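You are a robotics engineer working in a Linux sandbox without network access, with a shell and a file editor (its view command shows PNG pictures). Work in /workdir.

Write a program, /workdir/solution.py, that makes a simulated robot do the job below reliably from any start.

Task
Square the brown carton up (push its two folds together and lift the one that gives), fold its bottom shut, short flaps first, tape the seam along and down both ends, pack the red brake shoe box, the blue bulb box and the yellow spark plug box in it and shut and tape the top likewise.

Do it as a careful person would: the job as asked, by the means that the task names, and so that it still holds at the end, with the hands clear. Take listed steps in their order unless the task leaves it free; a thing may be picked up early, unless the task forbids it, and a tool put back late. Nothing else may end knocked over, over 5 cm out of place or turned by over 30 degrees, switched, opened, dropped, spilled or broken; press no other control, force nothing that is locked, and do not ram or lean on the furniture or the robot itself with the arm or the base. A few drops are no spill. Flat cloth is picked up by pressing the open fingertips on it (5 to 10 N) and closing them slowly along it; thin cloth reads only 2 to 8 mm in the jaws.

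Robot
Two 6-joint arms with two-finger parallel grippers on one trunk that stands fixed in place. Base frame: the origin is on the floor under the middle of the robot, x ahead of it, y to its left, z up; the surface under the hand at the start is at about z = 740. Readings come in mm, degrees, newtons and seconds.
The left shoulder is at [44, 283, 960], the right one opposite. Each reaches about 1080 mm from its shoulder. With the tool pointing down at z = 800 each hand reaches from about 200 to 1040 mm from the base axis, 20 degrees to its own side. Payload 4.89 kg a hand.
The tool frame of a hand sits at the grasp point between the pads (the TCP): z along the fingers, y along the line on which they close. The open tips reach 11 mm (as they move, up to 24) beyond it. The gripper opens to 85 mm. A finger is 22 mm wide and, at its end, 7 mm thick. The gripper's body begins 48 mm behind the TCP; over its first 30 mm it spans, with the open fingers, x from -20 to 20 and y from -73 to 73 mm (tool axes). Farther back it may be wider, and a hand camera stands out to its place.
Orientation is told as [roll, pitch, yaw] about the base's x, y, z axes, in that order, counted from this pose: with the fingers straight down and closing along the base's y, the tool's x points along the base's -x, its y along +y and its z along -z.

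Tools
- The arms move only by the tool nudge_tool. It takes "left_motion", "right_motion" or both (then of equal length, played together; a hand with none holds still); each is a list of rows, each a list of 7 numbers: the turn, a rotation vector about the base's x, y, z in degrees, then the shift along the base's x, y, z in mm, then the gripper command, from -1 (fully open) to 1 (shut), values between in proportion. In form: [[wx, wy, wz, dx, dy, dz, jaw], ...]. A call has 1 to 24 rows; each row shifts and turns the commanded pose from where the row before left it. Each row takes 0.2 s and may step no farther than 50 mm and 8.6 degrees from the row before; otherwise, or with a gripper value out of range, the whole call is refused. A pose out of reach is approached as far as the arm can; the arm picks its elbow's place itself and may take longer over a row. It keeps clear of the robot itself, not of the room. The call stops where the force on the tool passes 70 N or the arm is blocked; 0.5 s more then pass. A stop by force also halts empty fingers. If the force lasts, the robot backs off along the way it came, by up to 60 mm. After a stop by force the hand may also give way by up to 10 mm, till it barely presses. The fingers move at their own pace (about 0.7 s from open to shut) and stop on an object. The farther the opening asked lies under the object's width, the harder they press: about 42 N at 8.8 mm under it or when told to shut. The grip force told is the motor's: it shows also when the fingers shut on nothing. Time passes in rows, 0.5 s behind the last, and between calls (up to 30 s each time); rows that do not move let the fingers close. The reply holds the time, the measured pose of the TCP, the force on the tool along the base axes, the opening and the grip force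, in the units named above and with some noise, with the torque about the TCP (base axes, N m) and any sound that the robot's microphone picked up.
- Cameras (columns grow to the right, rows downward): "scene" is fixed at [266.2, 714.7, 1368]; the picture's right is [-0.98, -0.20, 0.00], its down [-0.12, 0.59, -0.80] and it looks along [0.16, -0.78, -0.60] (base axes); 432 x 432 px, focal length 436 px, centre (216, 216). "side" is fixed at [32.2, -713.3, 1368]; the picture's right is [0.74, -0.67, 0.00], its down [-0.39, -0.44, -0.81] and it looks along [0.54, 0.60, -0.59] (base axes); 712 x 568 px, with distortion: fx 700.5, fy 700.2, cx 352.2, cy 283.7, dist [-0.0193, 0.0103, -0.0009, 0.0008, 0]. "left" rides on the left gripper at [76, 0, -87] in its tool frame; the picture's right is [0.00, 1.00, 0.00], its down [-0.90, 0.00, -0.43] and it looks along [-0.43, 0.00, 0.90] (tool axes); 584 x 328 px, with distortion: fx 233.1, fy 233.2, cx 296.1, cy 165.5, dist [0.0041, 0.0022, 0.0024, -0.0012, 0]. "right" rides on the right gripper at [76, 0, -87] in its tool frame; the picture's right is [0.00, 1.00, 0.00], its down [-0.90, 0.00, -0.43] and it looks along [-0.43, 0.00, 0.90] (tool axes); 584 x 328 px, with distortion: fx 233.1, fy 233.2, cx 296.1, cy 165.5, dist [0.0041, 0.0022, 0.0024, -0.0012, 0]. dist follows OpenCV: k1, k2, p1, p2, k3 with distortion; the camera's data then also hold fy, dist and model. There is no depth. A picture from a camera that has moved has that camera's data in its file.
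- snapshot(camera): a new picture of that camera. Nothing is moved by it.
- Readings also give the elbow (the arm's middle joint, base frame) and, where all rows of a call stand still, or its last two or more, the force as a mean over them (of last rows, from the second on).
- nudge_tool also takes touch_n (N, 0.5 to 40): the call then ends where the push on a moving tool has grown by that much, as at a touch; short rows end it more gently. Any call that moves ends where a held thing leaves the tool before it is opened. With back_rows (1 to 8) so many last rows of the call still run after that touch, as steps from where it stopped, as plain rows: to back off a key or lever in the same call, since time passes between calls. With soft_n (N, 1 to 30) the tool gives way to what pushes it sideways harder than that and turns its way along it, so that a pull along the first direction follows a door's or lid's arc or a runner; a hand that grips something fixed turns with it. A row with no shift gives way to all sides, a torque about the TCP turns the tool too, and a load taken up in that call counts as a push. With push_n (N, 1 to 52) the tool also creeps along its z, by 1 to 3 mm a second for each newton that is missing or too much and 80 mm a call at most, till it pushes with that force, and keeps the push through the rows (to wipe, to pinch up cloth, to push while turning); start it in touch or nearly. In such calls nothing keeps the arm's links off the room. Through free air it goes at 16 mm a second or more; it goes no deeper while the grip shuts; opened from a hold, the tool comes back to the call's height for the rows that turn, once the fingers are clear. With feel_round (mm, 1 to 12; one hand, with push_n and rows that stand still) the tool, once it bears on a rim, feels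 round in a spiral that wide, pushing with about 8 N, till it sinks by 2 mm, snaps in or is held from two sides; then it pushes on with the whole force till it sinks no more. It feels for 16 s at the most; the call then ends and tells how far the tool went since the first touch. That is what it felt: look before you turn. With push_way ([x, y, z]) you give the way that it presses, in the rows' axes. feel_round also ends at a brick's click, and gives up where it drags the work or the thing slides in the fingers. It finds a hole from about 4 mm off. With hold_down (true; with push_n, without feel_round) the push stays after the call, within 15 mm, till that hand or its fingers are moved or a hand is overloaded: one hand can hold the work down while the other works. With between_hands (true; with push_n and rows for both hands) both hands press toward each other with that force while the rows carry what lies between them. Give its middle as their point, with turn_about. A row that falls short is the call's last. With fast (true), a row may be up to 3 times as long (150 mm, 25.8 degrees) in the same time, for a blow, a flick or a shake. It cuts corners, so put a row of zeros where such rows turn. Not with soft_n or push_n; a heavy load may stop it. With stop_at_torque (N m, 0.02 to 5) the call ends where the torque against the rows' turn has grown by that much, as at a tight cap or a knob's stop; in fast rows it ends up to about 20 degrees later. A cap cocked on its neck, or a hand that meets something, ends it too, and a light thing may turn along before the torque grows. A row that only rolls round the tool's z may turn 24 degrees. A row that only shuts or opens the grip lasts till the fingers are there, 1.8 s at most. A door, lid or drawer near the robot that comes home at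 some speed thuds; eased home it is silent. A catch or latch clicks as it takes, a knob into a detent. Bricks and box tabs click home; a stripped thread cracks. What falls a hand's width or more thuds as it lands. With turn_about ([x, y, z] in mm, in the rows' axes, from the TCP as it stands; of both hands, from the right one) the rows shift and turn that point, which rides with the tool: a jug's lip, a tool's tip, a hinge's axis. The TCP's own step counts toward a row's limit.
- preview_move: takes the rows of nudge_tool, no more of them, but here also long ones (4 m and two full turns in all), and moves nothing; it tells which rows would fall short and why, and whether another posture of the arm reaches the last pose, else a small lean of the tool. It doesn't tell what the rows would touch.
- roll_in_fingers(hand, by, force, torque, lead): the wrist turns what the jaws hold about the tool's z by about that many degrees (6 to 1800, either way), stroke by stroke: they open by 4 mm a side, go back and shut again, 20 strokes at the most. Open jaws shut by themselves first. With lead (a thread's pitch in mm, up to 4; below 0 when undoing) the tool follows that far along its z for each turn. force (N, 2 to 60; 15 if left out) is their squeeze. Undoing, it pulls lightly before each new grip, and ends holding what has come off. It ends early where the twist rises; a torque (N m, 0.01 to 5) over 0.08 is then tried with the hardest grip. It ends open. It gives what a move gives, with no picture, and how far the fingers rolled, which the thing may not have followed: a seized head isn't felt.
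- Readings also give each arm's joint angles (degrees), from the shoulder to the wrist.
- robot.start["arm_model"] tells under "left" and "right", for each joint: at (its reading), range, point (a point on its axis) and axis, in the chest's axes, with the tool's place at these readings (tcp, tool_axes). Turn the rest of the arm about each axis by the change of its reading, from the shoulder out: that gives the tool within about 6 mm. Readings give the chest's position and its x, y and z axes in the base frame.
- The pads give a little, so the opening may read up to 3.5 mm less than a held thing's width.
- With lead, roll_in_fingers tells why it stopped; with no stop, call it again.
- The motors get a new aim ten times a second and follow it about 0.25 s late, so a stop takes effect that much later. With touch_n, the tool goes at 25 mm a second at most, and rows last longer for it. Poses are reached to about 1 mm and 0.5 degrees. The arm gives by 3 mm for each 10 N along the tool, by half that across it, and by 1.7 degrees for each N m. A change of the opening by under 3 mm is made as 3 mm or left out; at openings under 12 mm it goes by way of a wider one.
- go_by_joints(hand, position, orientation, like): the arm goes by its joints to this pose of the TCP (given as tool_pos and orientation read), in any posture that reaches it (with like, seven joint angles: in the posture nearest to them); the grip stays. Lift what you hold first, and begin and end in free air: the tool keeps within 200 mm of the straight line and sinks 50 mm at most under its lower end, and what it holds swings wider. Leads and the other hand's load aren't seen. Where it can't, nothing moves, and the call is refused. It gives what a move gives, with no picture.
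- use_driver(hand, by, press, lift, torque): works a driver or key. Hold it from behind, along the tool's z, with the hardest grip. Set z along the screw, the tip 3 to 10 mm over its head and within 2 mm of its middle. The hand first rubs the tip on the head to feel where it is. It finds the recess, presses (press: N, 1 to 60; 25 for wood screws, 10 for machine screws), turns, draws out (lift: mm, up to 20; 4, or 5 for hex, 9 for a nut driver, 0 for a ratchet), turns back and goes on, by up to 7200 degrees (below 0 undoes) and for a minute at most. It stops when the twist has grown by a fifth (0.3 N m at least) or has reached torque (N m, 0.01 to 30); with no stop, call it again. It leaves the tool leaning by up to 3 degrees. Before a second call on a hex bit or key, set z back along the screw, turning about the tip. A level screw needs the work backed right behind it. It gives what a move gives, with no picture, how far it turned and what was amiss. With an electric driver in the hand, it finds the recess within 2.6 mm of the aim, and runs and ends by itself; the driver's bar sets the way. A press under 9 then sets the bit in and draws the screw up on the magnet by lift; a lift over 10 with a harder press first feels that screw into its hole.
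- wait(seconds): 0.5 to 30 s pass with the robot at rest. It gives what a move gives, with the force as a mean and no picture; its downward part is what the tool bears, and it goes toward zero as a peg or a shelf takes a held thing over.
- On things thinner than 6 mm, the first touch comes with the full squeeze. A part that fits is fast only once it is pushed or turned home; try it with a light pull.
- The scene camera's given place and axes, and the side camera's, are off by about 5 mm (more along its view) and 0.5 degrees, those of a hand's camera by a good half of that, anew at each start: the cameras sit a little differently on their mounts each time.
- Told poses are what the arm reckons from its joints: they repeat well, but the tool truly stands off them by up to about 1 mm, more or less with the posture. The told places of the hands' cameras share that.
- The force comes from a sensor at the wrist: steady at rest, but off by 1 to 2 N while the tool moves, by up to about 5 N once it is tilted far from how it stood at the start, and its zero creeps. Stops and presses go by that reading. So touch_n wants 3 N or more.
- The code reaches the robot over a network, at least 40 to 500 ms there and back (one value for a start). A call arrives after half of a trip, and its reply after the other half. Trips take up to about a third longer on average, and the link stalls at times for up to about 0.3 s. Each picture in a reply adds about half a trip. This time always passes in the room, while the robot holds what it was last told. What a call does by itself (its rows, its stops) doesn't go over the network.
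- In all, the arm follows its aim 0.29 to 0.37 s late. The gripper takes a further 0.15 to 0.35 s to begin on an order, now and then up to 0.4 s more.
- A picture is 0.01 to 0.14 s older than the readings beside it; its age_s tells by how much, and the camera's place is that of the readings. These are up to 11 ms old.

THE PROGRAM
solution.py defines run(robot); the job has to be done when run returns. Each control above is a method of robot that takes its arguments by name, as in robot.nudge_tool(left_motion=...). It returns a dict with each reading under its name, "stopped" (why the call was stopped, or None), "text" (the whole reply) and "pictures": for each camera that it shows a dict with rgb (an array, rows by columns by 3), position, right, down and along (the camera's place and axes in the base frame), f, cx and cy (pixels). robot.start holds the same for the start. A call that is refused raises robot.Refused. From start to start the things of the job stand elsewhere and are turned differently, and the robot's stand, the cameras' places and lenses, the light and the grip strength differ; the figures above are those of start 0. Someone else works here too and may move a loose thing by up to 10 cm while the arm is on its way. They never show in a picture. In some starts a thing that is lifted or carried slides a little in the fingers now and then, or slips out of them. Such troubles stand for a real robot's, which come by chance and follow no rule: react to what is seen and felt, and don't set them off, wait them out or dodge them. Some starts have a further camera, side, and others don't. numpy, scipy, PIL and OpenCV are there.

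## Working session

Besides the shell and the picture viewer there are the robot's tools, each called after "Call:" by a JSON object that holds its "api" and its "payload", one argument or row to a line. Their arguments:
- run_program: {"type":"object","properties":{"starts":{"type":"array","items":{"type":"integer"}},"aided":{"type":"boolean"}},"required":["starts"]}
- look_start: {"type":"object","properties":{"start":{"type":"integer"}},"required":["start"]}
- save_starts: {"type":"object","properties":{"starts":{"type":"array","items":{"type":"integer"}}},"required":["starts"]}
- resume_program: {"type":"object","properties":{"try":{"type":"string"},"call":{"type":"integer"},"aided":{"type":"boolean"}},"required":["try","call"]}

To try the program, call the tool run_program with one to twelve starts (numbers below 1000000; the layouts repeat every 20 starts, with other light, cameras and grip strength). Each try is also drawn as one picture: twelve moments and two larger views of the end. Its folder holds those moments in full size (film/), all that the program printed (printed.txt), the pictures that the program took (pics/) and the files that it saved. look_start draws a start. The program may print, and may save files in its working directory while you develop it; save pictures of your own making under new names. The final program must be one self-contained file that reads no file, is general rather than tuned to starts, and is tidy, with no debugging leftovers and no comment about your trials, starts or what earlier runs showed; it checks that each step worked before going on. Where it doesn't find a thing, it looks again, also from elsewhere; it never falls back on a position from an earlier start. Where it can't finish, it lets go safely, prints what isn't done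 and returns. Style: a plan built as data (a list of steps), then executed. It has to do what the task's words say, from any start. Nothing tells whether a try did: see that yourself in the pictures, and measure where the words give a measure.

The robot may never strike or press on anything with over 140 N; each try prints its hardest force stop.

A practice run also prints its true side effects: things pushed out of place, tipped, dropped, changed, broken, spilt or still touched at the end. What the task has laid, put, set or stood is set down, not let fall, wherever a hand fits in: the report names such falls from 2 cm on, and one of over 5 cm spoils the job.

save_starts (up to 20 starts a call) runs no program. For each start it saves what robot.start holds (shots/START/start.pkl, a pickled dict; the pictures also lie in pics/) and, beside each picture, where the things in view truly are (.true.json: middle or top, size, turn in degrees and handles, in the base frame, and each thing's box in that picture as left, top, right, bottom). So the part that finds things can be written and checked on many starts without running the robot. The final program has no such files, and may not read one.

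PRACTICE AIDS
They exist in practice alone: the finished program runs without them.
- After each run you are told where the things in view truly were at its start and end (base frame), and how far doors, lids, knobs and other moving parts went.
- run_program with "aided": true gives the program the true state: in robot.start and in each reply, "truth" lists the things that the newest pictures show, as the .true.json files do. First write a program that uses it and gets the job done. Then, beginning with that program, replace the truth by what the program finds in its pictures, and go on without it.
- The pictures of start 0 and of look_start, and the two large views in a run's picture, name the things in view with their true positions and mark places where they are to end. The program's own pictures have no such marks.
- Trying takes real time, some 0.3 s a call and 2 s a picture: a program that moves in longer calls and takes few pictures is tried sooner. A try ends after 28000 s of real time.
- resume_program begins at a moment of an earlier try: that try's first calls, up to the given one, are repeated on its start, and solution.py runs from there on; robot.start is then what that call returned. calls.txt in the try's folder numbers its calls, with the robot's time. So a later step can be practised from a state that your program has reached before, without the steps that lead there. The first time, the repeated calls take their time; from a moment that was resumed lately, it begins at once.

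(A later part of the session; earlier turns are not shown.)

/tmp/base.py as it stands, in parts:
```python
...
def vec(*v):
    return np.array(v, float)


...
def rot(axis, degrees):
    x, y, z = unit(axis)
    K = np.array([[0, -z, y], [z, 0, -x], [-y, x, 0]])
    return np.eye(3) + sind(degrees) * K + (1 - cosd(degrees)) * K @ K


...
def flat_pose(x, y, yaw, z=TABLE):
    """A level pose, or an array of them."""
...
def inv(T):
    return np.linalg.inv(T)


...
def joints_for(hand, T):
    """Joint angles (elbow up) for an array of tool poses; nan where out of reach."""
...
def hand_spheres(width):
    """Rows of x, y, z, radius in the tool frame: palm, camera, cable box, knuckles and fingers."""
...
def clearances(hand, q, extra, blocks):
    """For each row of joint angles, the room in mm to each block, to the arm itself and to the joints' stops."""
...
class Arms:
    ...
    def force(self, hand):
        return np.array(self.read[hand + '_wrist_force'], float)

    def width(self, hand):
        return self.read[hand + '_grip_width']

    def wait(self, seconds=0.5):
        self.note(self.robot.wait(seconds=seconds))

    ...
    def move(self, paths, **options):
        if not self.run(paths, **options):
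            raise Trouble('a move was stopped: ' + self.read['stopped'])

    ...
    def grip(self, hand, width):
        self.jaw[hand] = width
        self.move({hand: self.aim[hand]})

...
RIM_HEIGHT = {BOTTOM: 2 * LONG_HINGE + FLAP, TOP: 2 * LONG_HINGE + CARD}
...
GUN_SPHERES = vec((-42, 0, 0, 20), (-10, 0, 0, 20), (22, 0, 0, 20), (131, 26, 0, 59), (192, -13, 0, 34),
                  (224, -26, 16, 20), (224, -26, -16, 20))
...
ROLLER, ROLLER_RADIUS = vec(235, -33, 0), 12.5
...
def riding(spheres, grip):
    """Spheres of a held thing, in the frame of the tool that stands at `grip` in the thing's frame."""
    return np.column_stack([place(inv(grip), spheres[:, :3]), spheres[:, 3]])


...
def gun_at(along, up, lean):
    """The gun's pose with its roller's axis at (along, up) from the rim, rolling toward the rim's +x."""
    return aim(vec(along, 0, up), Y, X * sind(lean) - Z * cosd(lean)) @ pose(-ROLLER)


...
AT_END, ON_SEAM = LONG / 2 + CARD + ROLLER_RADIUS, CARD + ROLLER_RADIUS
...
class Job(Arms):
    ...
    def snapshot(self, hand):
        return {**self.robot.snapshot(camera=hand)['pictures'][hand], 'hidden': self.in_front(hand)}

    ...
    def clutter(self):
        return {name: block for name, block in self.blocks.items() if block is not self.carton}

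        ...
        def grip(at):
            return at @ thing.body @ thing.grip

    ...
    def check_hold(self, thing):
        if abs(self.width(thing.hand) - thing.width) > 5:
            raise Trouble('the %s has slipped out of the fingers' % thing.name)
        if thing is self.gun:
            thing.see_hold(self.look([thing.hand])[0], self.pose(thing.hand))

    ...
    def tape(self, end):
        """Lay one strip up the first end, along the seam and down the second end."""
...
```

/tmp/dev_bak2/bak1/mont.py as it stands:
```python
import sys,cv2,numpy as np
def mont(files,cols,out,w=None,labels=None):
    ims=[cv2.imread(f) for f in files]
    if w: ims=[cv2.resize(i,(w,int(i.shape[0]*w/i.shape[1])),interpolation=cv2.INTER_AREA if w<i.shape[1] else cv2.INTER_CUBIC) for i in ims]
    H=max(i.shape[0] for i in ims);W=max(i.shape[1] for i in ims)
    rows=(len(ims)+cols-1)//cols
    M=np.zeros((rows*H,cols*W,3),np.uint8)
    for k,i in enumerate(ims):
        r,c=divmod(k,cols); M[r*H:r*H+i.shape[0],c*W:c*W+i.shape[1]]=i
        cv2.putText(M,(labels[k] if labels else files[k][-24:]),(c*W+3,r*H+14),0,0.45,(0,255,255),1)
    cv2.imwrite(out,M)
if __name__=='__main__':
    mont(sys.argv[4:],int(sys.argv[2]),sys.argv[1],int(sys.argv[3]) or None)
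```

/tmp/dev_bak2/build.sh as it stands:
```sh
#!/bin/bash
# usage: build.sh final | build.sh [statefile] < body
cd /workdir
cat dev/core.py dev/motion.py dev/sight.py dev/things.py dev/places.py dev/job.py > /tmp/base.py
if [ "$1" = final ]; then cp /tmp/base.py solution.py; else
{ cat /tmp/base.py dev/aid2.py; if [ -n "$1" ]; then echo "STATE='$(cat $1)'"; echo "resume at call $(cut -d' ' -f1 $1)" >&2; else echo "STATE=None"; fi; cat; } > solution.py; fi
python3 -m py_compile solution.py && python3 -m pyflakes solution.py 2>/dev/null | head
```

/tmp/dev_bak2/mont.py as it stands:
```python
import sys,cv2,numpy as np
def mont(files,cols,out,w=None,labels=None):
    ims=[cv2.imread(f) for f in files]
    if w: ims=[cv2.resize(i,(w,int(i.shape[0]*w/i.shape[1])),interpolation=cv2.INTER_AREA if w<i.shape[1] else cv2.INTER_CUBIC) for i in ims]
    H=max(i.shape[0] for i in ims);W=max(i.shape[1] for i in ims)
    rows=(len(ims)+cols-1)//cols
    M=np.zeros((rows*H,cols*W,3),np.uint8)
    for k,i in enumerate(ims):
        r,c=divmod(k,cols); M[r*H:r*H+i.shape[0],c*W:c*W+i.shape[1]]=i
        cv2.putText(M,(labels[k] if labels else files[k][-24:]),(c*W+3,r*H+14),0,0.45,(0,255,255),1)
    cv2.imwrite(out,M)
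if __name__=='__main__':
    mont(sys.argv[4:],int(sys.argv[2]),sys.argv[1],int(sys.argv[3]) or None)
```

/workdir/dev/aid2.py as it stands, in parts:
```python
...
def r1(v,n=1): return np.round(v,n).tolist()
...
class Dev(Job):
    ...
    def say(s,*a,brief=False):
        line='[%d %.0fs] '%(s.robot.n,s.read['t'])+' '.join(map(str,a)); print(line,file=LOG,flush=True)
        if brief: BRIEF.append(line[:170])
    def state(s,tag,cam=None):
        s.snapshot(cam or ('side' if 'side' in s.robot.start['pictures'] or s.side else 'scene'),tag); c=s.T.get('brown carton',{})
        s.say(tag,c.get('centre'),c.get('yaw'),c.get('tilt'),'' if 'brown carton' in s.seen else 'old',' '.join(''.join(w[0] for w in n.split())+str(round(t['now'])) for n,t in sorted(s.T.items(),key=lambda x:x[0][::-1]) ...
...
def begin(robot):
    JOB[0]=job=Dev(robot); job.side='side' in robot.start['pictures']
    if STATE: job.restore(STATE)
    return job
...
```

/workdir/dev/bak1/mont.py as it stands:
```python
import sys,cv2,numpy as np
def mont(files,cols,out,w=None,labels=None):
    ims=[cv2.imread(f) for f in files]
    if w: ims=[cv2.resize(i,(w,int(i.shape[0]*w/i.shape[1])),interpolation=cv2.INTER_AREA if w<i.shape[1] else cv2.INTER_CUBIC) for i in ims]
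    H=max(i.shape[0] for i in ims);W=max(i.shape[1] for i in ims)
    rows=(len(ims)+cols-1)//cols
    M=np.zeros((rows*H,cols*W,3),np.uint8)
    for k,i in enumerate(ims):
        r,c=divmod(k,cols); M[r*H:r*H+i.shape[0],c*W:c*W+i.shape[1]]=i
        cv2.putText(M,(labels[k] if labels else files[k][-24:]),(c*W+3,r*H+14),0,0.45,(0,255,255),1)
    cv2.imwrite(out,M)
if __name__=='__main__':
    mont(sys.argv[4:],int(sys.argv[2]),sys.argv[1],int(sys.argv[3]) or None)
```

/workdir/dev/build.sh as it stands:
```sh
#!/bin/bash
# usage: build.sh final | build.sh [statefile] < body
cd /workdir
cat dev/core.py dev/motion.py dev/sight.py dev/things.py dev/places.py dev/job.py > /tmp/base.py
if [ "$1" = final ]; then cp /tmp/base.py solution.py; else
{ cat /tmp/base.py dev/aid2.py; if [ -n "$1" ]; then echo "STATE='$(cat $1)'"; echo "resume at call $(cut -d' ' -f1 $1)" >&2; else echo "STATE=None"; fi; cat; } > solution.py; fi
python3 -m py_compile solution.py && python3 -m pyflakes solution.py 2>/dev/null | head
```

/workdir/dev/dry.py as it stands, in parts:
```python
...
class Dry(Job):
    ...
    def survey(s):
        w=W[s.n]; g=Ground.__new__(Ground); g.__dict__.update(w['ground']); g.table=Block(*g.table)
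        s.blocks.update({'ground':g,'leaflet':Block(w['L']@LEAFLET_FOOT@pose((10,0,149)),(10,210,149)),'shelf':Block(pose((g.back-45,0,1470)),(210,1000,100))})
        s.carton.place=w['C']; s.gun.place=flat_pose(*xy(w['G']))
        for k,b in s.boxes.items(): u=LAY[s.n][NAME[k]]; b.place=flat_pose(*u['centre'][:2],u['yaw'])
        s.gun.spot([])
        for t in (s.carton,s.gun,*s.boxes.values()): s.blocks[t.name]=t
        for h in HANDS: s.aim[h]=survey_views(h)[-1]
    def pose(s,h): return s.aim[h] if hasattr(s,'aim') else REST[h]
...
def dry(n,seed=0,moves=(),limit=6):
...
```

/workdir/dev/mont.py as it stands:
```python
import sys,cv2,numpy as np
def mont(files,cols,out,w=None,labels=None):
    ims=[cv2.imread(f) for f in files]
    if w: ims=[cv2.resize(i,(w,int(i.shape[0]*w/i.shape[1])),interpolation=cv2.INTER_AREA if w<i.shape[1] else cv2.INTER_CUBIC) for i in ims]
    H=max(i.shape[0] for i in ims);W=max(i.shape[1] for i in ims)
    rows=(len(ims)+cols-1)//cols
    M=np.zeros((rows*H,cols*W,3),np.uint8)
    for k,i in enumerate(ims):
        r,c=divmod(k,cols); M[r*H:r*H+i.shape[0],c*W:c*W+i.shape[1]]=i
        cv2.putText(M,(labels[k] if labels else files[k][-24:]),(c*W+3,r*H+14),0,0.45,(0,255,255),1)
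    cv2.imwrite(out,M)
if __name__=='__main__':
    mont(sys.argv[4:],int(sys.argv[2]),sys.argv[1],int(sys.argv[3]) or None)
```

```bash
cd /workdir; for s in 36; do echo "--- $s"; sed -n '/== 5/,$p' runs/050_start$s/log.txt | cut -c1-200 | grep -v "^ *\(File\|\^\|~\)" | head -75; done; for s in 57 31 23; do echo "--- $s"; grep "in hand\|TROUB\|reach F\|tape seen" runs/050_start$s/log.txt | cut -c1-110; done
```

```text
--- 36
[87 223s] == 5 tape the bottom wall 417 {'nudge_tool': 267, 'snapshot': 76, 'wait': 32}
[90 228s]   fit carton (90,-180,[88,88,53,53,0,0,0,0]) (438, -197, -125) q0.91 n17367 err [-1.5, 2.8] 1.2
[90 228s]   fit carton (90,-180,[90,90,90,90,0,0,0,0]) (436, -201, -125) q0.96 n15668 err [-3.7, -0.7] 0.6
[97 242s] held [-0.4, 0.0, -3.7]
[100 244s]   fit carton (90,-180,[90,90,90,90,0,0,0,0]) (436, -198, -123) q0.89 n29440 err [0.3, -0.4] 0.2
[103 252s]   fit tape gun () (332, -509, -4) q0.88 n6602 err [-1.2, 0.4] 0.0
[105 257s]   touch right 0.0 [-1.4, 0.3, -0.4] 
[108 264s] gun in hand [-1.5, -5.0, 6.2] N 19.8 true [1.0, -2.6, 5.4] w 21.8
[114 274s] gun in hand [0.2, 1.8, 3.5] N 20.0 true [0.3, -2.4, 5.7] w 21.8
[117 280s]   touch right 20.2 [7.8, -2.4, -4.1] stopped in row 9 (right hand): the force on the tool changed
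[127 293s] TROUBLE tape (0,) no tape is heard coming off the roll
[128 293s] t127 [365.0, -148.0, 876.0] -123.0 90  bw92 lw88 rw88 bbf90 lbf90 rbf90 fbf90 btf0 rtf0 ftf1
[131 298s]   touch left 0.0 [0.1, -0.7, 3.5] 
[132 300s]   touch right 0.0 [7.0, -3.3, -4.1] 
[136 310s] gun in hand [-3.1, -7.2, 6.0] N 19.2 true [-0.9, -4.1, 5.2] w 21.8
[138 318s]   touch right 11.7 [-1.4, -0.1, -3.7] stopped in row 6 (right hand): the force on the tool changed
[141 321s]   fit tape gun () (327, -508, -4) q0.88 n6515 err [-1.9, 0.9] -0.0
[145 325s]   fit carton (90,-180,[88,88,53,53,0,0,0,0]) (435, -198, -122) q0.92 n14110 err [0.8, 3.0] -0.0
[145 325s]   fit carton (90,-180,[90,90,90,90,0,0,0,0]) (433, -200, -122) q0.95 n13116 err [-1.1, 1.4] -0.1
[152 340s] held [-0.3, 0.7, -3.7]
[157 346s]   fit carton (90,-180,[90,90,90,90,0,0,0,0]) (437, -202, 57) q0.86 n27595 err [3.2, -1.5] -1.9
[161 354s]   fit tape gun () (327, -508, -4) q0.88 n6734 err [-1.8, 0.8] 0.1
[163 359s]   touch right 0.0 [-1.4, 0.2, 0.0] 
[166 366s] gun in hand [-1.5, -5.7, 4.2] N 19.8 true [0.2, -4.0, 4.0] w 21.8
[172 377s] gun in hand [1.0, 1.1, 0.9] N 20.2 true [0.4, -3.7, 4.7] w 21.8
[175 383s]   touch right 17.5 [7.9, -2.3, -4.0] stopped in row 10 (right hand): the force on the tool change
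[185 396s] rolled [-124.0, 0.0, -39.0] [-124.0, 1.0, -4.0] 1
[186 396s] gun in hand [1.0, 1.1, 0.9] N 20.0 true [-0.1, -4.9, 4.5] w 23.0
[190 403s]   touch right 29.2 [6.6, -3.6, -2.7] stopped in row 6 (right hand): the force on the tool changed
[211 440s] held [0.4, 1.0, -4.4]
[213 443s] rolled [-100.0, -1.0, 20.0] [117.0, -2.0, 21.0] 11
[214 443s] gun in hand [-0.2, -5.5, 3.0] N 19.7 true [1.0, -5.4, 4.3] w 21.8
[218 452s]   touch right 24.0 [6.4, -4.0, -4.4] stopped in row 8 (right hand): the force on the tool changed
[228 465s] TROUBLE tape (0,) no tape is heard coming off the roll
[229 465s] t228 [363.0, -153.0, 876.0] -121.0 90  bw92 lw88 rw88 bbf90 lbf90 rbf90 fbf90 btf3 ltf0 ftf-1
[233 472s]   touch left 0.0 [0.2, 0.3, -0.9] 
[234 476s]   touch right 0.0 [6.4, -3.8, -4.5] 
[236 481s] heard snap
[237 481s] gun in hand [-3.2, -12.3, 4.0] N 19.6 true [-0.9, -10.1, 3.7] w 21.8
[239 489s]   touch right 12.0 [-0.8, 0.1, -2.5] stopped in row 6 (right hand): the force on the tool changed
[242 492s]   fit tape gun () (323, -507, -4) q0.88 n6429 err [-1.3, 0.8] 0.2
[245 496s]   fit carton (90,-180,[90,90,90,90,0,0,0,0]) (435, -198, -122) q0.95 n13363 err [0.8, 2.5] -1.1
[245 496s]   fit carton (90,-180,[90,90,53,53,0,0,0,0]) (434, -198, -121) q0.79 n11998 err [-0.8, 3.1] -0.2
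[252 510s] held [0.3, -0.4, -3.4]
[256 515s]   fit carton (90,-180,[90,90,90,90,0,0,0,0]) (438, -201, -123) q0.86 n27565 err [3.8, 0.5] -2.0
[259 522s]   fit tape gun () (324, -507, -4) q0.88 n6714 err [-0.8, 0.9] 0.2
[261 526s]   touch right 0.0 [-1.6, 0.0, -0.1] 
[264 533s] gun in hand [-9.4, -7.9, 0.1] N 19.7 true [-8.0, -4.6, -0.9] w 21.8
[269 542s] gun in hand [-8.2, -1.4, -1.9] N 19.8 true [-7.8, -4.0, -0.6] w 21.8
[269 542s] TROUBLE tape (0,) the gun has turned in the fingers
[270 542s] t269 [362.0, -153.0, 876.0] -121.0 90  bw92 lw88 rw88 bbf90 lbf90 rbf90 fbf90 btf2 rtf0 ftf0
[270 542s] Traceback (most recent call last):
    if not job.do(*entry): job.say('GAVE UP at',k,brief=True); break
    trouble = self.attempt(step, *details)
    if s.troubles>=s.most or s.read['t']>1300: raise KeyError('enough')
KeyError: 'enough'

--- 57
[108 232s] gun in hand [0.0, 0.0, 0.0] N 23.0 true [-0.7, -2.8, -0.2] w 22.1
[113 241s] gun in hand [0.0, 0.0, 0.0] N 22.5 true [-0.8, -3.0, 0.4] w 22.1
[127 256s] gun in hand [0.0, 0.0, 0.0] N 22.1 true [-1.3, -3.1, -0.2] w 22.8
[153 294s] gun in hand [0.0, 0.0, 0.0] N 23.3 true [-0.2, -3.9, 0.8] w 22.1
[168 312s] gun in hand [0.0, 0.0, 0.0] N 23.1 true [0.5, -4.5, 0.2] w 23.1
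[173 322s] gun in hand [-4.9, -0.6, -0.4] N 22.7 true [-4.0, -6.4, 0.7] w 22.1
[183 338s] tape seen [1.0, 1.0, 1.0]
[235 425s] box in hand w 56.1 ('true', [-1.5, 0.1, -0.1], 0)
[240 430s] box in hand w 56.1 ('true', [-1.1, 0.4, -0.7], 0)
[255 461s] box in hand w 45.2 ('true', [-1.2, 0.6, -1.1], 0)
[260 466s] box in hand w 45.2 ('true', [0.2, 0.5, -4.1], 4)
[275 496s] box in hand w 28.1 ('true', [-1.3, -0.0, 0.6], 0)
[281 503s] box in hand w 28.1 ('true', [-0.7, -0.4, 0.7], 1)
[349 642s] gun in hand [0.0, 0.0, 0.0] N 22.9 true [-0.2, -2.4, 0.5] w 22.1
[354 651s] gun in hand [0.0, 0.0, 0.0] N 22.9 true [-0.4, -1.5, 0.3] w 22.1
[368 666s] gun in hand [0.0, 0.0, 0.0] N 23.1 true [-1.2, -2.8, 0.6] w 22.8
[394 706s] gun in hand [0.0, 0.0, 0.0] N 22.6 true [-0.9, -3.1, 0.3] w 22.1
[409 724s] gun in hand [8.2, 8.1, -9.8] N 23.0 true [-0.2, -4.1, 0.1] w 22.8
[414 733s] gun in hand [-2.3, -2.3, -0.7] N 22.5 true [-1.3, -4.7, -0.2] w 22.1
[423 748s] tape seen [1.0, 1.0, 1.0]
--- 31
[119 252s] gun in hand [0.0, -0.0, 0.0] N 39.8 true [0.6, -2.7, 0.2] w 22.1
[125 262s] gun in hand [-5.7, -4.6, -1.0] N 40.2 true [-6.8, -8.8, 0.9] w 22.1
[139 278s] gun in hand [-5.7, -4.6, -1.0] N 39.7 true [-6.7, -8.6, 1.0] w 22.3
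[164 318s] gun in hand [-5.7, -4.6, -1.0] N 40.2 true [-6.6, -8.2, 0.0] w 22.1
[176 334s] gun in hand [-5.7, -4.6, -1.0] N 40.1 true [-6.3, -8.8, -0.4] w 22.3
[181 344s] gun in hand [-8.2, -11.5, 2.1] N 40.2 true [-6.5, -9.0, -0.2] w 22.1
[191 361s] tape seen [1.0, 1.0, 1.0]
[256 470s] box in hand w 55.9 ('true', [-1.5, -0.0, -0.3], 0)
[262 476s] box in hand w 55.9 ('true', [-1.8, -0.0, -0.3], 0)
[277 509s] box in hand w 44.9 ('true', [0.3, -0.5, -0.9], 0)
[283 517s] box in hand w 44.9 ('true', [1.1, -0.2, -0.8], 0)
[297 548s] box in hand w 28.1 ('true', [-2.3, 0.4, -0.5], 0)
[302 553s] box in hand w 28.1 ('true', [-2.6, -0.3, -0.1], 0)
[367 690s] gun in hand [0.0, -0.0, 0.0] N 40.2 true [0.4, -2.3, -0.8] w 22.1
[372 698s] gun in hand [0.0, -0.0, 0.0] N 40.2 true [0.6, -2.6, 0.6] w 22.1
[383 712s] gun in hand [0.0, -0.0, 0.0] N 39.2 true [0.4, -2.4, 0.8] w 22.1
[411 756s] gun in hand [0.0, -0.0, 0.0] N 39.6 true [0.8, -2.5, -0.5] w 22.1
[422 772s] gun in hand [0.0, -0.0, 0.0] N 39.5 true [0.7, -2.6, -0.4] w 22.1
[427 781s] gun in hand [0.0, -0.0, 0.0] N 39.6 true [1.2, -2.8, -0.9] w 22.1
[436 797s] tape seen [1.0, 1.0, 1.0]
--- 23
[105 231s] gun in hand [-0.0, 0.0, 0.0] N 29.0 true [0.7, -1.4, -1.5] w 22.0
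[109 239s] gun in hand [-0.0, 0.0, 0.0] N 28.6 true [0.7, -1.3, -1.2] w 22.0
[123 254s] gun in hand [-0.0, 0.0, 0.0] N 28.6 true [-0.0, -1.4, -1.6] w 22.4
[148 293s] gun in hand [-0.0, 0.0, 0.0] N 28.7 true [-0.2, -2.5, -1.3] w 22.0
[160 308s] gun in hand [-0.0, 0.0, 0.0] N 29.2 true [0.3, -2.6, -1.4] w 22.4
[166 318s] gun in hand [-2.6, -3.1, -1.4] N 28.2 true [-1.2, -3.0, -1.7] w 22.0
[176 335s] tape seen [1.0, 1.0, 1.0]
[227 421s] box in hand w 56.0 ('true', [1.6, -0.6, -0.6], 0)
[233 426s] box in hand w 56.0 ('true', [1.5, -0.0, 0.6], 0)
[245 452s] TROUBLE pack ('blue',) something was in the way
[260 482s] box in hand w 45.2 ('true', [1.5, -0.3, -0.7], 0)
[266 488s] box in hand w 45.2 ('true', [1.7, 0.5, -0.3], 0)
[281 520s] box in hand w 27.9 ('true', [-3.3, -0.2, -0.3], 0)
[287 525s] box in hand w 27.9 ('true', [-2.9, -0.1, 0.1], 0)
[354 665s] gun in hand [-0.0, -0.0, 0.0] N 28.8 true [0.3, -2.3, -0.2] w 22.0
[359 674s] gun in hand [-0.0, -0.0, 0.0] N 28.7 true [0.5, -1.9, -0.0] w 22.0
[373 690s] gun in hand [-0.0, -0.0, 0.0] N 28.4 true [-0.1, -2.3, -0.3] w 22.8
[400 730s] gun in hand [-0.0, -0.0, 0.0] N 29.1 true [0.0, -3.4, -0.3] w 22.0
[415 748s] gun in hand [7.9, 8.9, -8.9] N 28.9 true [0.6, -4.0, -0.6] w 22.8
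[420 758s] gun in hand [-1.7, 0.2, -0.1] N 28.9 true [0.3, -4.0, -0.4] w 22.0
[430 775s] tape seen [1.0, 1.0, 1.0]
```

```bash
cd /workdir; sed -n '/== 8/,/== 9/p' runs/050_start23/log.txt | cut -c1-200; python3 dev/mont.py /tmp/m.png 2 700 runs/050_start57/c409r.png runs/050_start23/c415r.png runs/050_start36/c186r.png runs/050_start36/t127.png runs/050_start23/t246.png runs/050_start23/c243l.png
```

```text
[240 444s] == 8 pack the blue bulb box wall 990 {'nudge_tool': 760, 'snapshot': 127, 'wait': 41}
[243 448s]   fit blue box (18.0,False) (468, 141, 92) q0.80 n2691 err [-0.5, 1.5] -0.2
[245 452s]   touch left 12.3 [1.9, -0.6, 2.1] stopped in row 9 (left hand): the force on the tool changed 
[245 452s] TROUBLE pack ('blue',) something was in the way
[246 452s] t245 [531.0, -194.0, 792.0] -126.0 90  bw92 lw88 rw88 bbf90 lbf90 rbf90 fbf90 ltf0 rtf0 ftf0
[249 461s]   touch left 0.0 [0.8, -0.1, 0.0] 
[251 470s]   touch right 0.0 [0.1, -0.1, -0.1] 
[253 471s]   fit blue box (18.0,False) (401, 133, 92) q0.74 n2681 err [-1.0, 1.3] -0.5
[253 471s]   fit blue box (18.0,False) (401, 133, 92) q0.74 n2681 err [-1.0, 1.3] -0.5
[253 471s]   fit blue box (18.0,True) (401, 134, 92) q0.75 n2709 err [-0.8, 1.6] -0.5
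[253 471s]   fit blue box (0,False) (394, 126, 92) q0.84 n2658 err [-8.1, -6.1] -0.1
[253 471s]   fit blue box (0,True) (394, 127, 93) q0.84 n2658 err [-7.6, -5.2] 0.5
[255 473s]   fit blue box (18.0,False) (402, 133, -88) q0.79 n2747 err [0.1, 1.3] 0.1
[257 477s]   touch left 0.0 [1.3, -0.2, 0.0] 
[260 482s] box in hand w 45.2 ('true', [1.5, -0.3, -0.7], 0)
[265 488s]   fit carton (90,0,[90,90,90,90,0,0,0,0]) (461, -143, 53) q0.88 n19878 err [2.0, 1.8] -1.0
[266 488s] box in hand w 45.2 ('true', [1.7, 0.5, -0.3], 0)
[269 502s]   touch left 9.6 [1.2, -0.5, 0.6] stopped in row 9 (left hand): the force on the tool changed 
[272 507s]   fit blue box (7.0,False) (441, -198, 0) q0.80 n1473 err [0.1, 0.7] 0.1
[273 507s] s8 [531.0, -194.0, 792.0] -126.0 90  bw92 lw88 rw88 bbf90 lbf90 rbf90 fbf90 btf1 ltf0 rtf0 ftf0
[273 507s] == 9 pack the yellow spark plug box wall 1101 {'nudge_tool': 851, 'snapshot': 142, 'wait': 44}[ WARN:0@0.070] global loadsave.cpp:275 findDecoder imread_('runs/050_start23/t246.png'): can't open/read file: check file path/integrity
Traceback (most recent call last):
  File "/workdir/dev/mont.py", line 13, in <module>
    mont(sys.argv[4:],int(sys.argv[2]),sys.argv[1],int(sys.argv[3]) or None)
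    ~~~~^^^^^^^^^^^^^^^^^^^^^^^^^^^^^^^^^^^^^^^^^^^^^^^^^^^^^^^^^^^^^^^^^^^^
  File "/workdir/dev/mont.py", line 4, in mont
    if w: ims=[cv2.resize(i,(w,int(i.shape[0]*w/i.shape[1])),interpolation=cv2.INTER_AREA if w<i.shape[1] else cv2.INTER_CUBIC) for i in ims]
                                   ^^^^^^^
AttributeError: 'NoneType' object has no attribute 'shape'
```

View /tmp/m.png

```text
The path /tmp/m.png does not exist. Please provide a valid path.
```

```bash
cd /workdir; python3 dev/mont.py /tmp/m.png 2 700 runs/050_start57/c409r.png runs/050_start23/c415r.png runs/050_start36/c186r.png runs/050_start36/c172r.png runs/050_start36/t127.png runs/050_start23/t245.png; sed -n 240,250p runs/050_start23/calls.txt | cut -c1-250
```

```text
240 444.4 s snapshot
241 446.7 s nudge_tool
242 448.2 s nudge_tool
243 448.3 s snapshot
244 449.6 s nudge_tool
245 452.1 s nudge_tool
246 452.2 s snapshot
247 453.4 s wait
248 458.9 s nudge_tool
249 461.1 s nudge_tool
250 466.6 s nudge_tool
```

View /tmp/m.png

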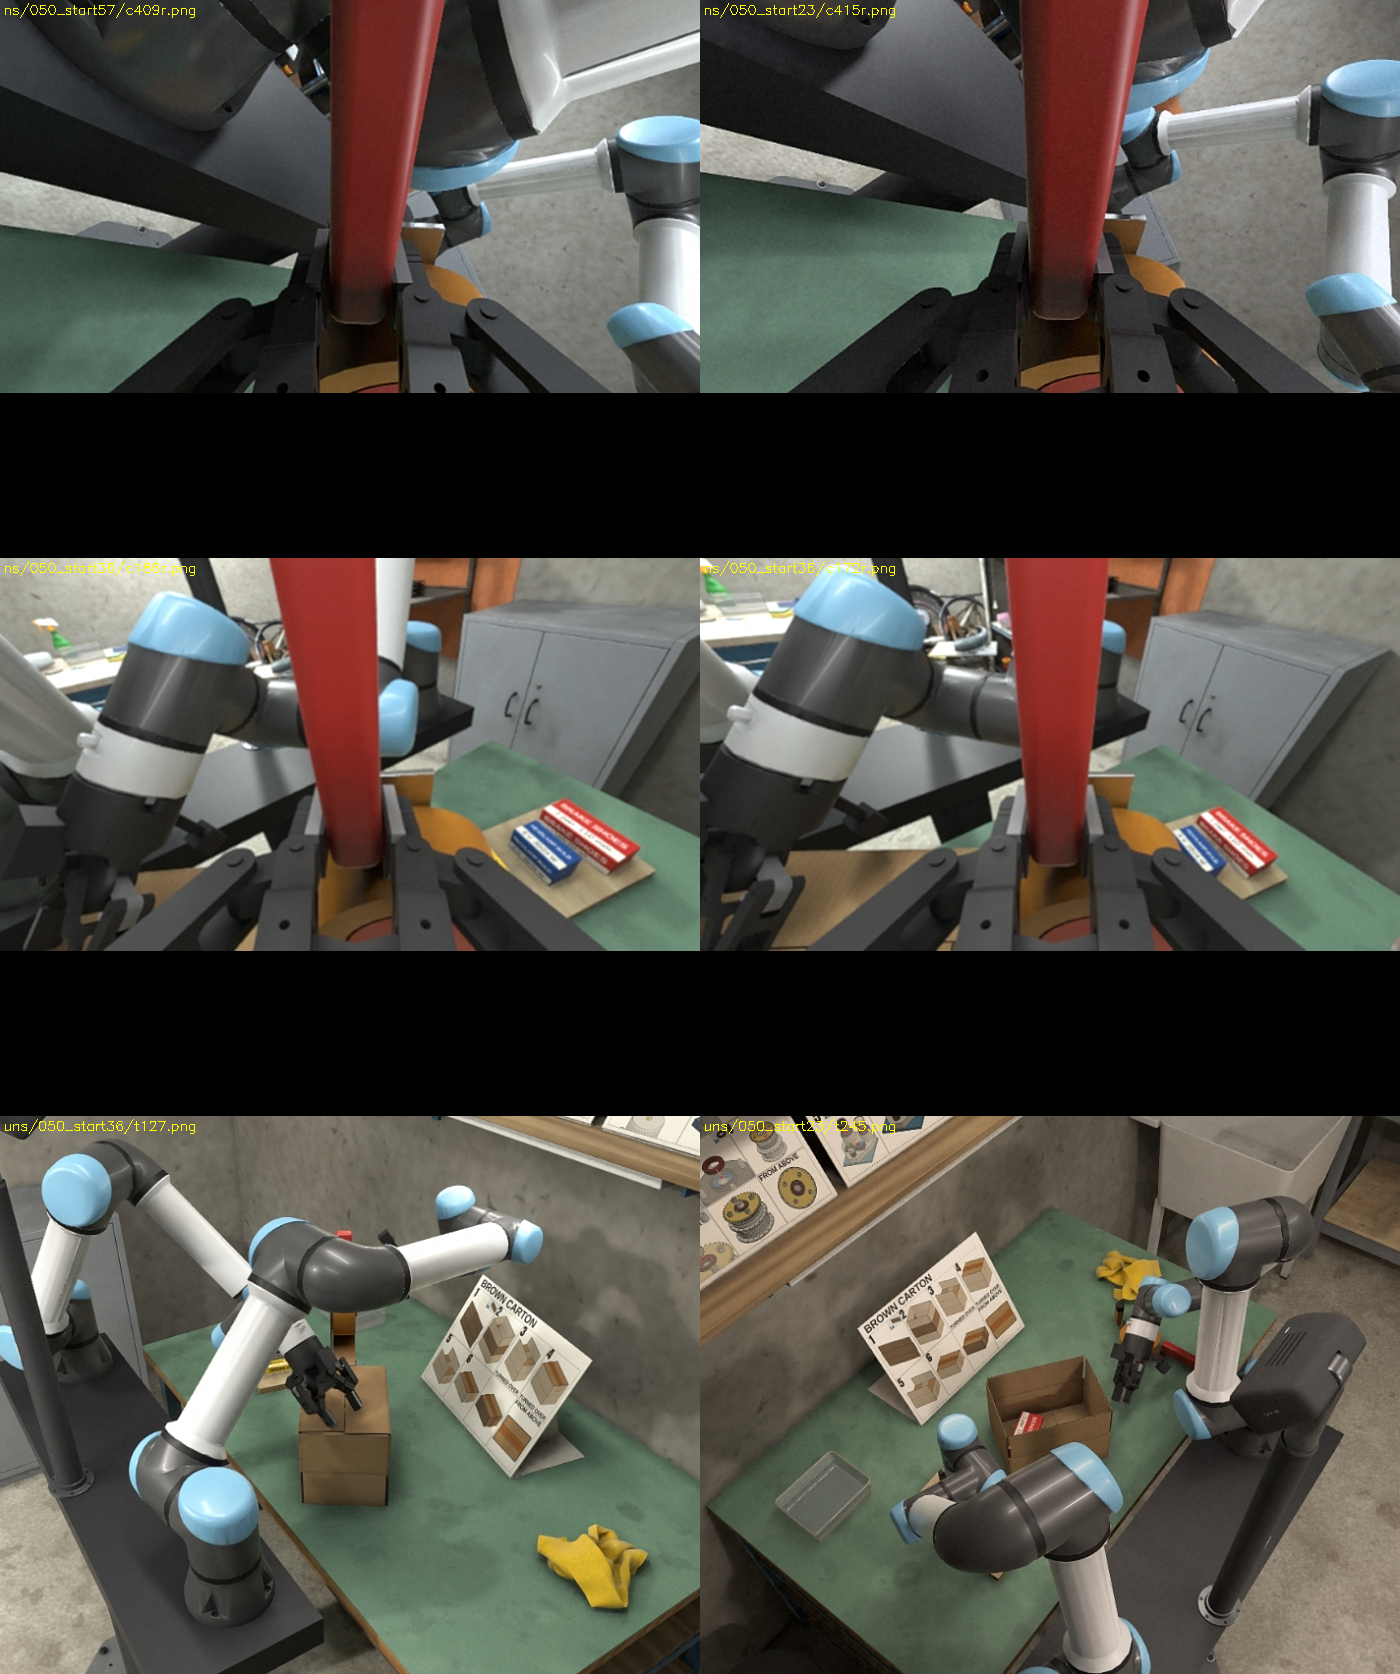

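```bash
cd /workdir; dev/build.sh final; cat > /tmp/l1.py <<'E'
import sys; sys.argv=['x']; exec(open('dev/dry.py').read().split("if __name__")[0])
C={0:(430,-194,-125),1:(452,-160,-126),2:(578,-96,-157),3:(456,-226,-126),4:(455,-271,-126),7:(438,-82,-125),9:(452,-286,-126),11:(407,-238,-125),16:(441,-191,-126),17:(411,-192,-125),14:(478,-221,-126)}
for n,c in C.items():
    j=Dry(n); j.survey(); B=j.clutter(); grip=j.gun.grip; extra=np.vstack([hand_spheres(22),riding(GUN_SPHERES,grip)])
    o=[]
    for end in (0,1):
        rim=flat_pose(*c)@pose(RIM_HEIGHT[end]*Z)
        for lean in (5,20,30,40):
            q=joints_for('right',np.array([rim@gun_at(-AT_END-d,u,lean)@grip for d,u in((16,-56),(0,-4))]))
            r=clearances('right',q,extra,B); k=min(r,key=lambda k:r[k].min()); o.append('%d:%s %d'%(lean,k[:5],r[k].min()))
        o.append('|')
    print(n,round(np.degrees(np.arcsin(grip[0,2]))),' '.join(o))
E
python3 /tmp/l1.py
```

```text
0 22 5:reach 87 20:reach 41 30:reach 13 40:plate -999 | 5:table 38 20:table 36 30:reach 34 40:reach 2 |
1 22 5:shelf 52 20:reach 11 30:plate -999 40:plate -999 | 5:groun 21 20:groun 8 30:groun 0 40:plate -999 |
2 22 5:reach 33 20:plate -999 30:plate -999 40:plate -999 | 5:table 38 20:plate -999 30:plate -999 40:plate -999 |
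3 14 5:shelf 66 20:reach 29 30:reach 6 40:plate -999 | 5:table 38 20:leafl 12 30:leafl -15 40:leafl -44 |
4 22 5:shelf 48 20:reach 41 30:reach 16 40:plate -999 | 5:leafl 38 20:leafl 7 30:leafl -15 40:leafl -39 |
7 22 5:reach 44 20:plate -999 30:plate -999 40:plate -999 | 5:table 38 20:reach 14 30:plate -999 40:plate -999 |
9 22 5:shelf 44 20:reach 48 30:reach 23 40:reach 0 | 5:table 38 20:table 36 30:leafl 19 40:leafl -8 |
11 10 5:leafl 63 20:leafl 32 30:leafl 6 40:leafl -18 | 5:leafl 19 20:leafl -10 30:leafl -32 40:leafl -50 |
16 12 5:reach 70 20:reach 32 30:reach 10 40:plate -999 | 5:table 38 20:table 36 30:leafl 20 40:leafl -2 |
17 8 5:leafl 84 20:leafl 39 30:leafl 8 40:leafl -22 | 5:table 38 20:leafl 1 30:leafl -29 40:leafl -50 |
14 22 5:reach 53 20:reach 8 30:plate -999 40:plate -999 | 5:table 38 20:leafl 14 30:leafl -21 40:plate -999 |
```

```bash
cd /workdir; dev/build.sh runs/050_start36/state5.txt <<'E'
def run(robot):
    job=begin(robot); job.verbose=1
    def roll(rim,start,stop,way,lean):
        s=job
        def roller(point,depth,skew=0):
            H=s.gun.hold; return rim@gun_at(*(point+depth*vec(*way)),lean)@pose(H[:3,3],rot(Z,skew)@H[:3,:3])
        s.move({'right':roller(start,-16)},step=20); s.wait(); F0=s.force('right'); s.sounds=''
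        def log(tag): s.say(tag,'F',r1((s.force('right')-F0)@rim[:3,:3]),'w',s.width('right'),s.read['right_finger_force'],s.read.get('heard'),brief=True)
        for d in (-6,-3,0,3,5):
            s.move({'right':roller(start,d)},step=3); log('d%d'%d)
        sign=1 if (inv(rim)@roller(start,0,5)@inv(s.gun.hold)@pose(ROLLER))[0,3]>start[0] else -1
        for k in (2,4,6,9,12,15):
            s.move({'right':roller(start,5,sign*k)},turn=1.5); log('skew%d'%k)
            if k in(6,15): s.wait(2); log(' waited'); s.snapshot('right')
        for z in (-46,-36,-26,-16,-6):
            s.move({'right':roller((start[0],z),5,sign*15)},step=6); log('z%d'%z)
        s.state('end')
        s.move({'right':roller((start[0],-6),-10,0)},step=4,turn=3); log('off'); s.check_hold(s.gun)
        raise KeyError('stop')
    job.roll=roll
    try: job.tape(0)
    except KeyError: pass
    print('\n'.join(BRIEF))
E
```

```text
resume at call 87
```

Call:
{"api": "resume_program", "payload": {
  "try": "050_start36",
  "call": 87,
  "aided": true
}}

```text
start 36: the program ran to its end; ended at 308 s after 52 calls; force stops 0; side effects: spares carton back bottom is still touched; spares carton front bottom is still touched; parcel gun is still touched; picture: runs/051_start36/film.png
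truly, at the start (base frame, mm): brown carton middle [421.0, -77.0, 742.0], turned 4.0 degrees; red brake shoe box middle [537.0, 354.0, 776.0], turned -9.0 degrees; brown carton inside top [424.0, -121.0, 828.0], turned 4.0 degrees; blue bulb box middle [518.0, 266.0, 780.0], turned -12.0 degrees; yellow spark plug box middle [500.0, 183.0, 771.0], turned -16.0 degrees; carton leaflet middle [844.0, -237.0, 873.0], turned -101.0 degrees; brown carton right bottom flap middle [632.0, -153.0, 745.0], turned to -0.0 degrees (shut 90.0, open 0.0); brown carton back bottom flap middle [597.0, -159.0, 752.0], turned to 0.0 degrees (shut 90.0, open 0.0); spares board middle [518.0, 266.0, 749.0], turned -12.0 degrees; brown carton back wall middle [591.0, -65.0, 752.0], turned to 178.0 degrees (shut 90.0, open 0.0); brown carton back top flap middle [584.0, 28.0, 752.0], turned to 0.0 degrees (shut 90.0, open 0.0); brown carton front top flap middle [415.0, 17.0, 742.0], turned to 0.0 degrees (shut 90.0, open 0.0); brown carton left top flap middle [380.0, 11.0, 749.0], turned to 0.0 degrees (shut 90.0, open 0.0); brown carton front bottom flap middle [427.0, -170.0, 742.0], turned to 0.0 degrees (shut 90.0, open 0.0); brown carton left bottom flap middle [392.0, -169.0, 749.0], turned to 0.0 degrees (shut 90.0, open 0.0); red tape gun middle [427.0, -499.0, 769.0], turned -4.0 degrees
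truly, at the end (base frame, mm): brown carton middle [365.0, -148.0, 876.0], turned -123.0 degrees; red brake shoe box middle [537.0, 354.0, 776.0], turned -9.0 degrees; brown carton inside top [438.0, -195.0, 921.0], turned -123.0 degrees; blue bulb box middle [518.0, 266.0, 780.0], turned -12.0 degrees; yellow spark plug box middle [500.0, 183.0, 771.0], turned -16.0 degrees; brown carton right bottom flap middle [394.0, -265.0, 923.0], turned to 90.0 degrees (shut 90.0, open 0.0); red tape gun middle [549.0, -25.0, 1046.0], turned -118.0 degrees; brown carton right wall middle [370.0, -300.0, 876.0], turned to 87.7 degrees (shut 90.0, open 0.0); brown carton back bottom flap middle [471.0, -225.0, 927.0], turned to 90.3 degrees (shut 90.0, open 0.0); brown carton front bottom flap middle [401.0, -172.0, 927.0], turned to 90.3 degrees (shut 90.0, open 0.0); brown carton back wall middle [507.0, -248.0, 876.0], turned to 92.3 degrees (shut 90.0, open 0.0); brown carton right top flap middle [369.0, -300.0, 786.0], turned to -0.0 degrees (shut 90.0, open 0.0); brown carton front top flap middle [366.0, -149.0, 783.0], turned to 1.3 degrees (shut 90.0, open 0.0); brown carton back top flap middle [507.0, -248.0, 783.0], turned to 0.1 degrees (shut 90.0, open 0.0); brown carton left wall middle [503.0, -96.0, 876.0], turned to 87.7 degrees (shut 90.0, open 0.0); carton leaflet middle [844.0, -237.0, 873.0], turned -101.0 degrees
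truly, parts that move: brown carton right bottom flap turns from 90 (shut) to 0 (open) degrees: -0 at the start, -0 to 149.4 on the way, 90 at the end; brown carton back bottom flap turns from 90 (shut) to 0 (open) degrees: 0 at the start, 0 to 90.3 on the way, 90.3 at the end; brown carton back wall turns from 90 (shut) to 0 (open) degrees: 178 at the start, 45 to 178 on the way, 92.3 at the end; brown carton back top flap turns from 90 (shut) to 0 (open) degrees: 0 at the start, -0.1 to 0.7 on the way, 0.1 at the end; brown carton front top flap turns from 90 (shut) to 0 (open) degrees: 0 at the start, 0 to 1.5 on the way, 1.3 at the end; brown carton left top flap turns from 90 (shut) to 0 (open) degrees: 0 at the start, 0 to 0 on the way, 0 at the end; brown carton front bottom flap turns from 90 (shut) to 0 (open) degrees: 0 at the start, 0 to 90.3 on the way, 90.3 at the end; brown carton left bottom flap turns from 90 (shut) to 0 (open) degrees: 0 at the start, 0 to 147.4 on the way, 90 at the end
[117 279s] d-6 F [-0.4, 0.0, -0.1] w 21.8 19.4 None
[118 280s] d-3 F [-0.6, 0.1, -0.7] w 21.8 19.5 None
[119 281s] d0 F [-1.5, -0.1, 0.0] w 21.8 19.9 None
[120 282s] d3 F [-3.2, -0.3, 0.1] w 21.8 19.9 None
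[121 284s] d5 F [-4.0, 0.8, 0.1] w 21.8 20.2 None
[122 285s] skew2 F [-4.0, -0.3, 0.1] w 22.6 19.3 None
[123 286s] skew4 F [-4.2, -0.2, -0.4] w 23.8 19.9 None
[124 288s] skew6 F [-4.0, 0.0, -1.0] w 24.6 19.4 None
[125 291s]  waited F [-4.0, 0.1, -0.7] w 24.6 20.2 None
[127 292s] skew9 F [-4.2, 0.3, 0.2] w 25.7 20.1 None
[128 294s] skew12 F [-4.5, 0.4, -1.0] w 27.3 19.4 None
[129 295s] skew15 F [-5.1, 0.4, -0.2] w 28.5 19.8 None
[130 298s]  waited F [-5.0, 0.2, -0.2] w 28.5 20.3 None
[132 300s] z-46 F [-4.6, -0.0, -0.7] w 28.5 19.5 None
[133 301s] z-36 F [-4.6, 0.5, -0.7] w 28.5 19.8 rip
[134 302s] z-26 F [-4.3, 0.6, -1.4] w 28.5 19.9 rip
[135 304s] z-16 F [-4.4, 0.5, -0.9] w 28.5 19.7 rip
[136 305s] z-6 F [-4.2, 0.5, -0.8] w 28.5 19.7 rip
[138 307s] off F [0.5, -0.2, -0.3] w 21.8 19.8 rip
```

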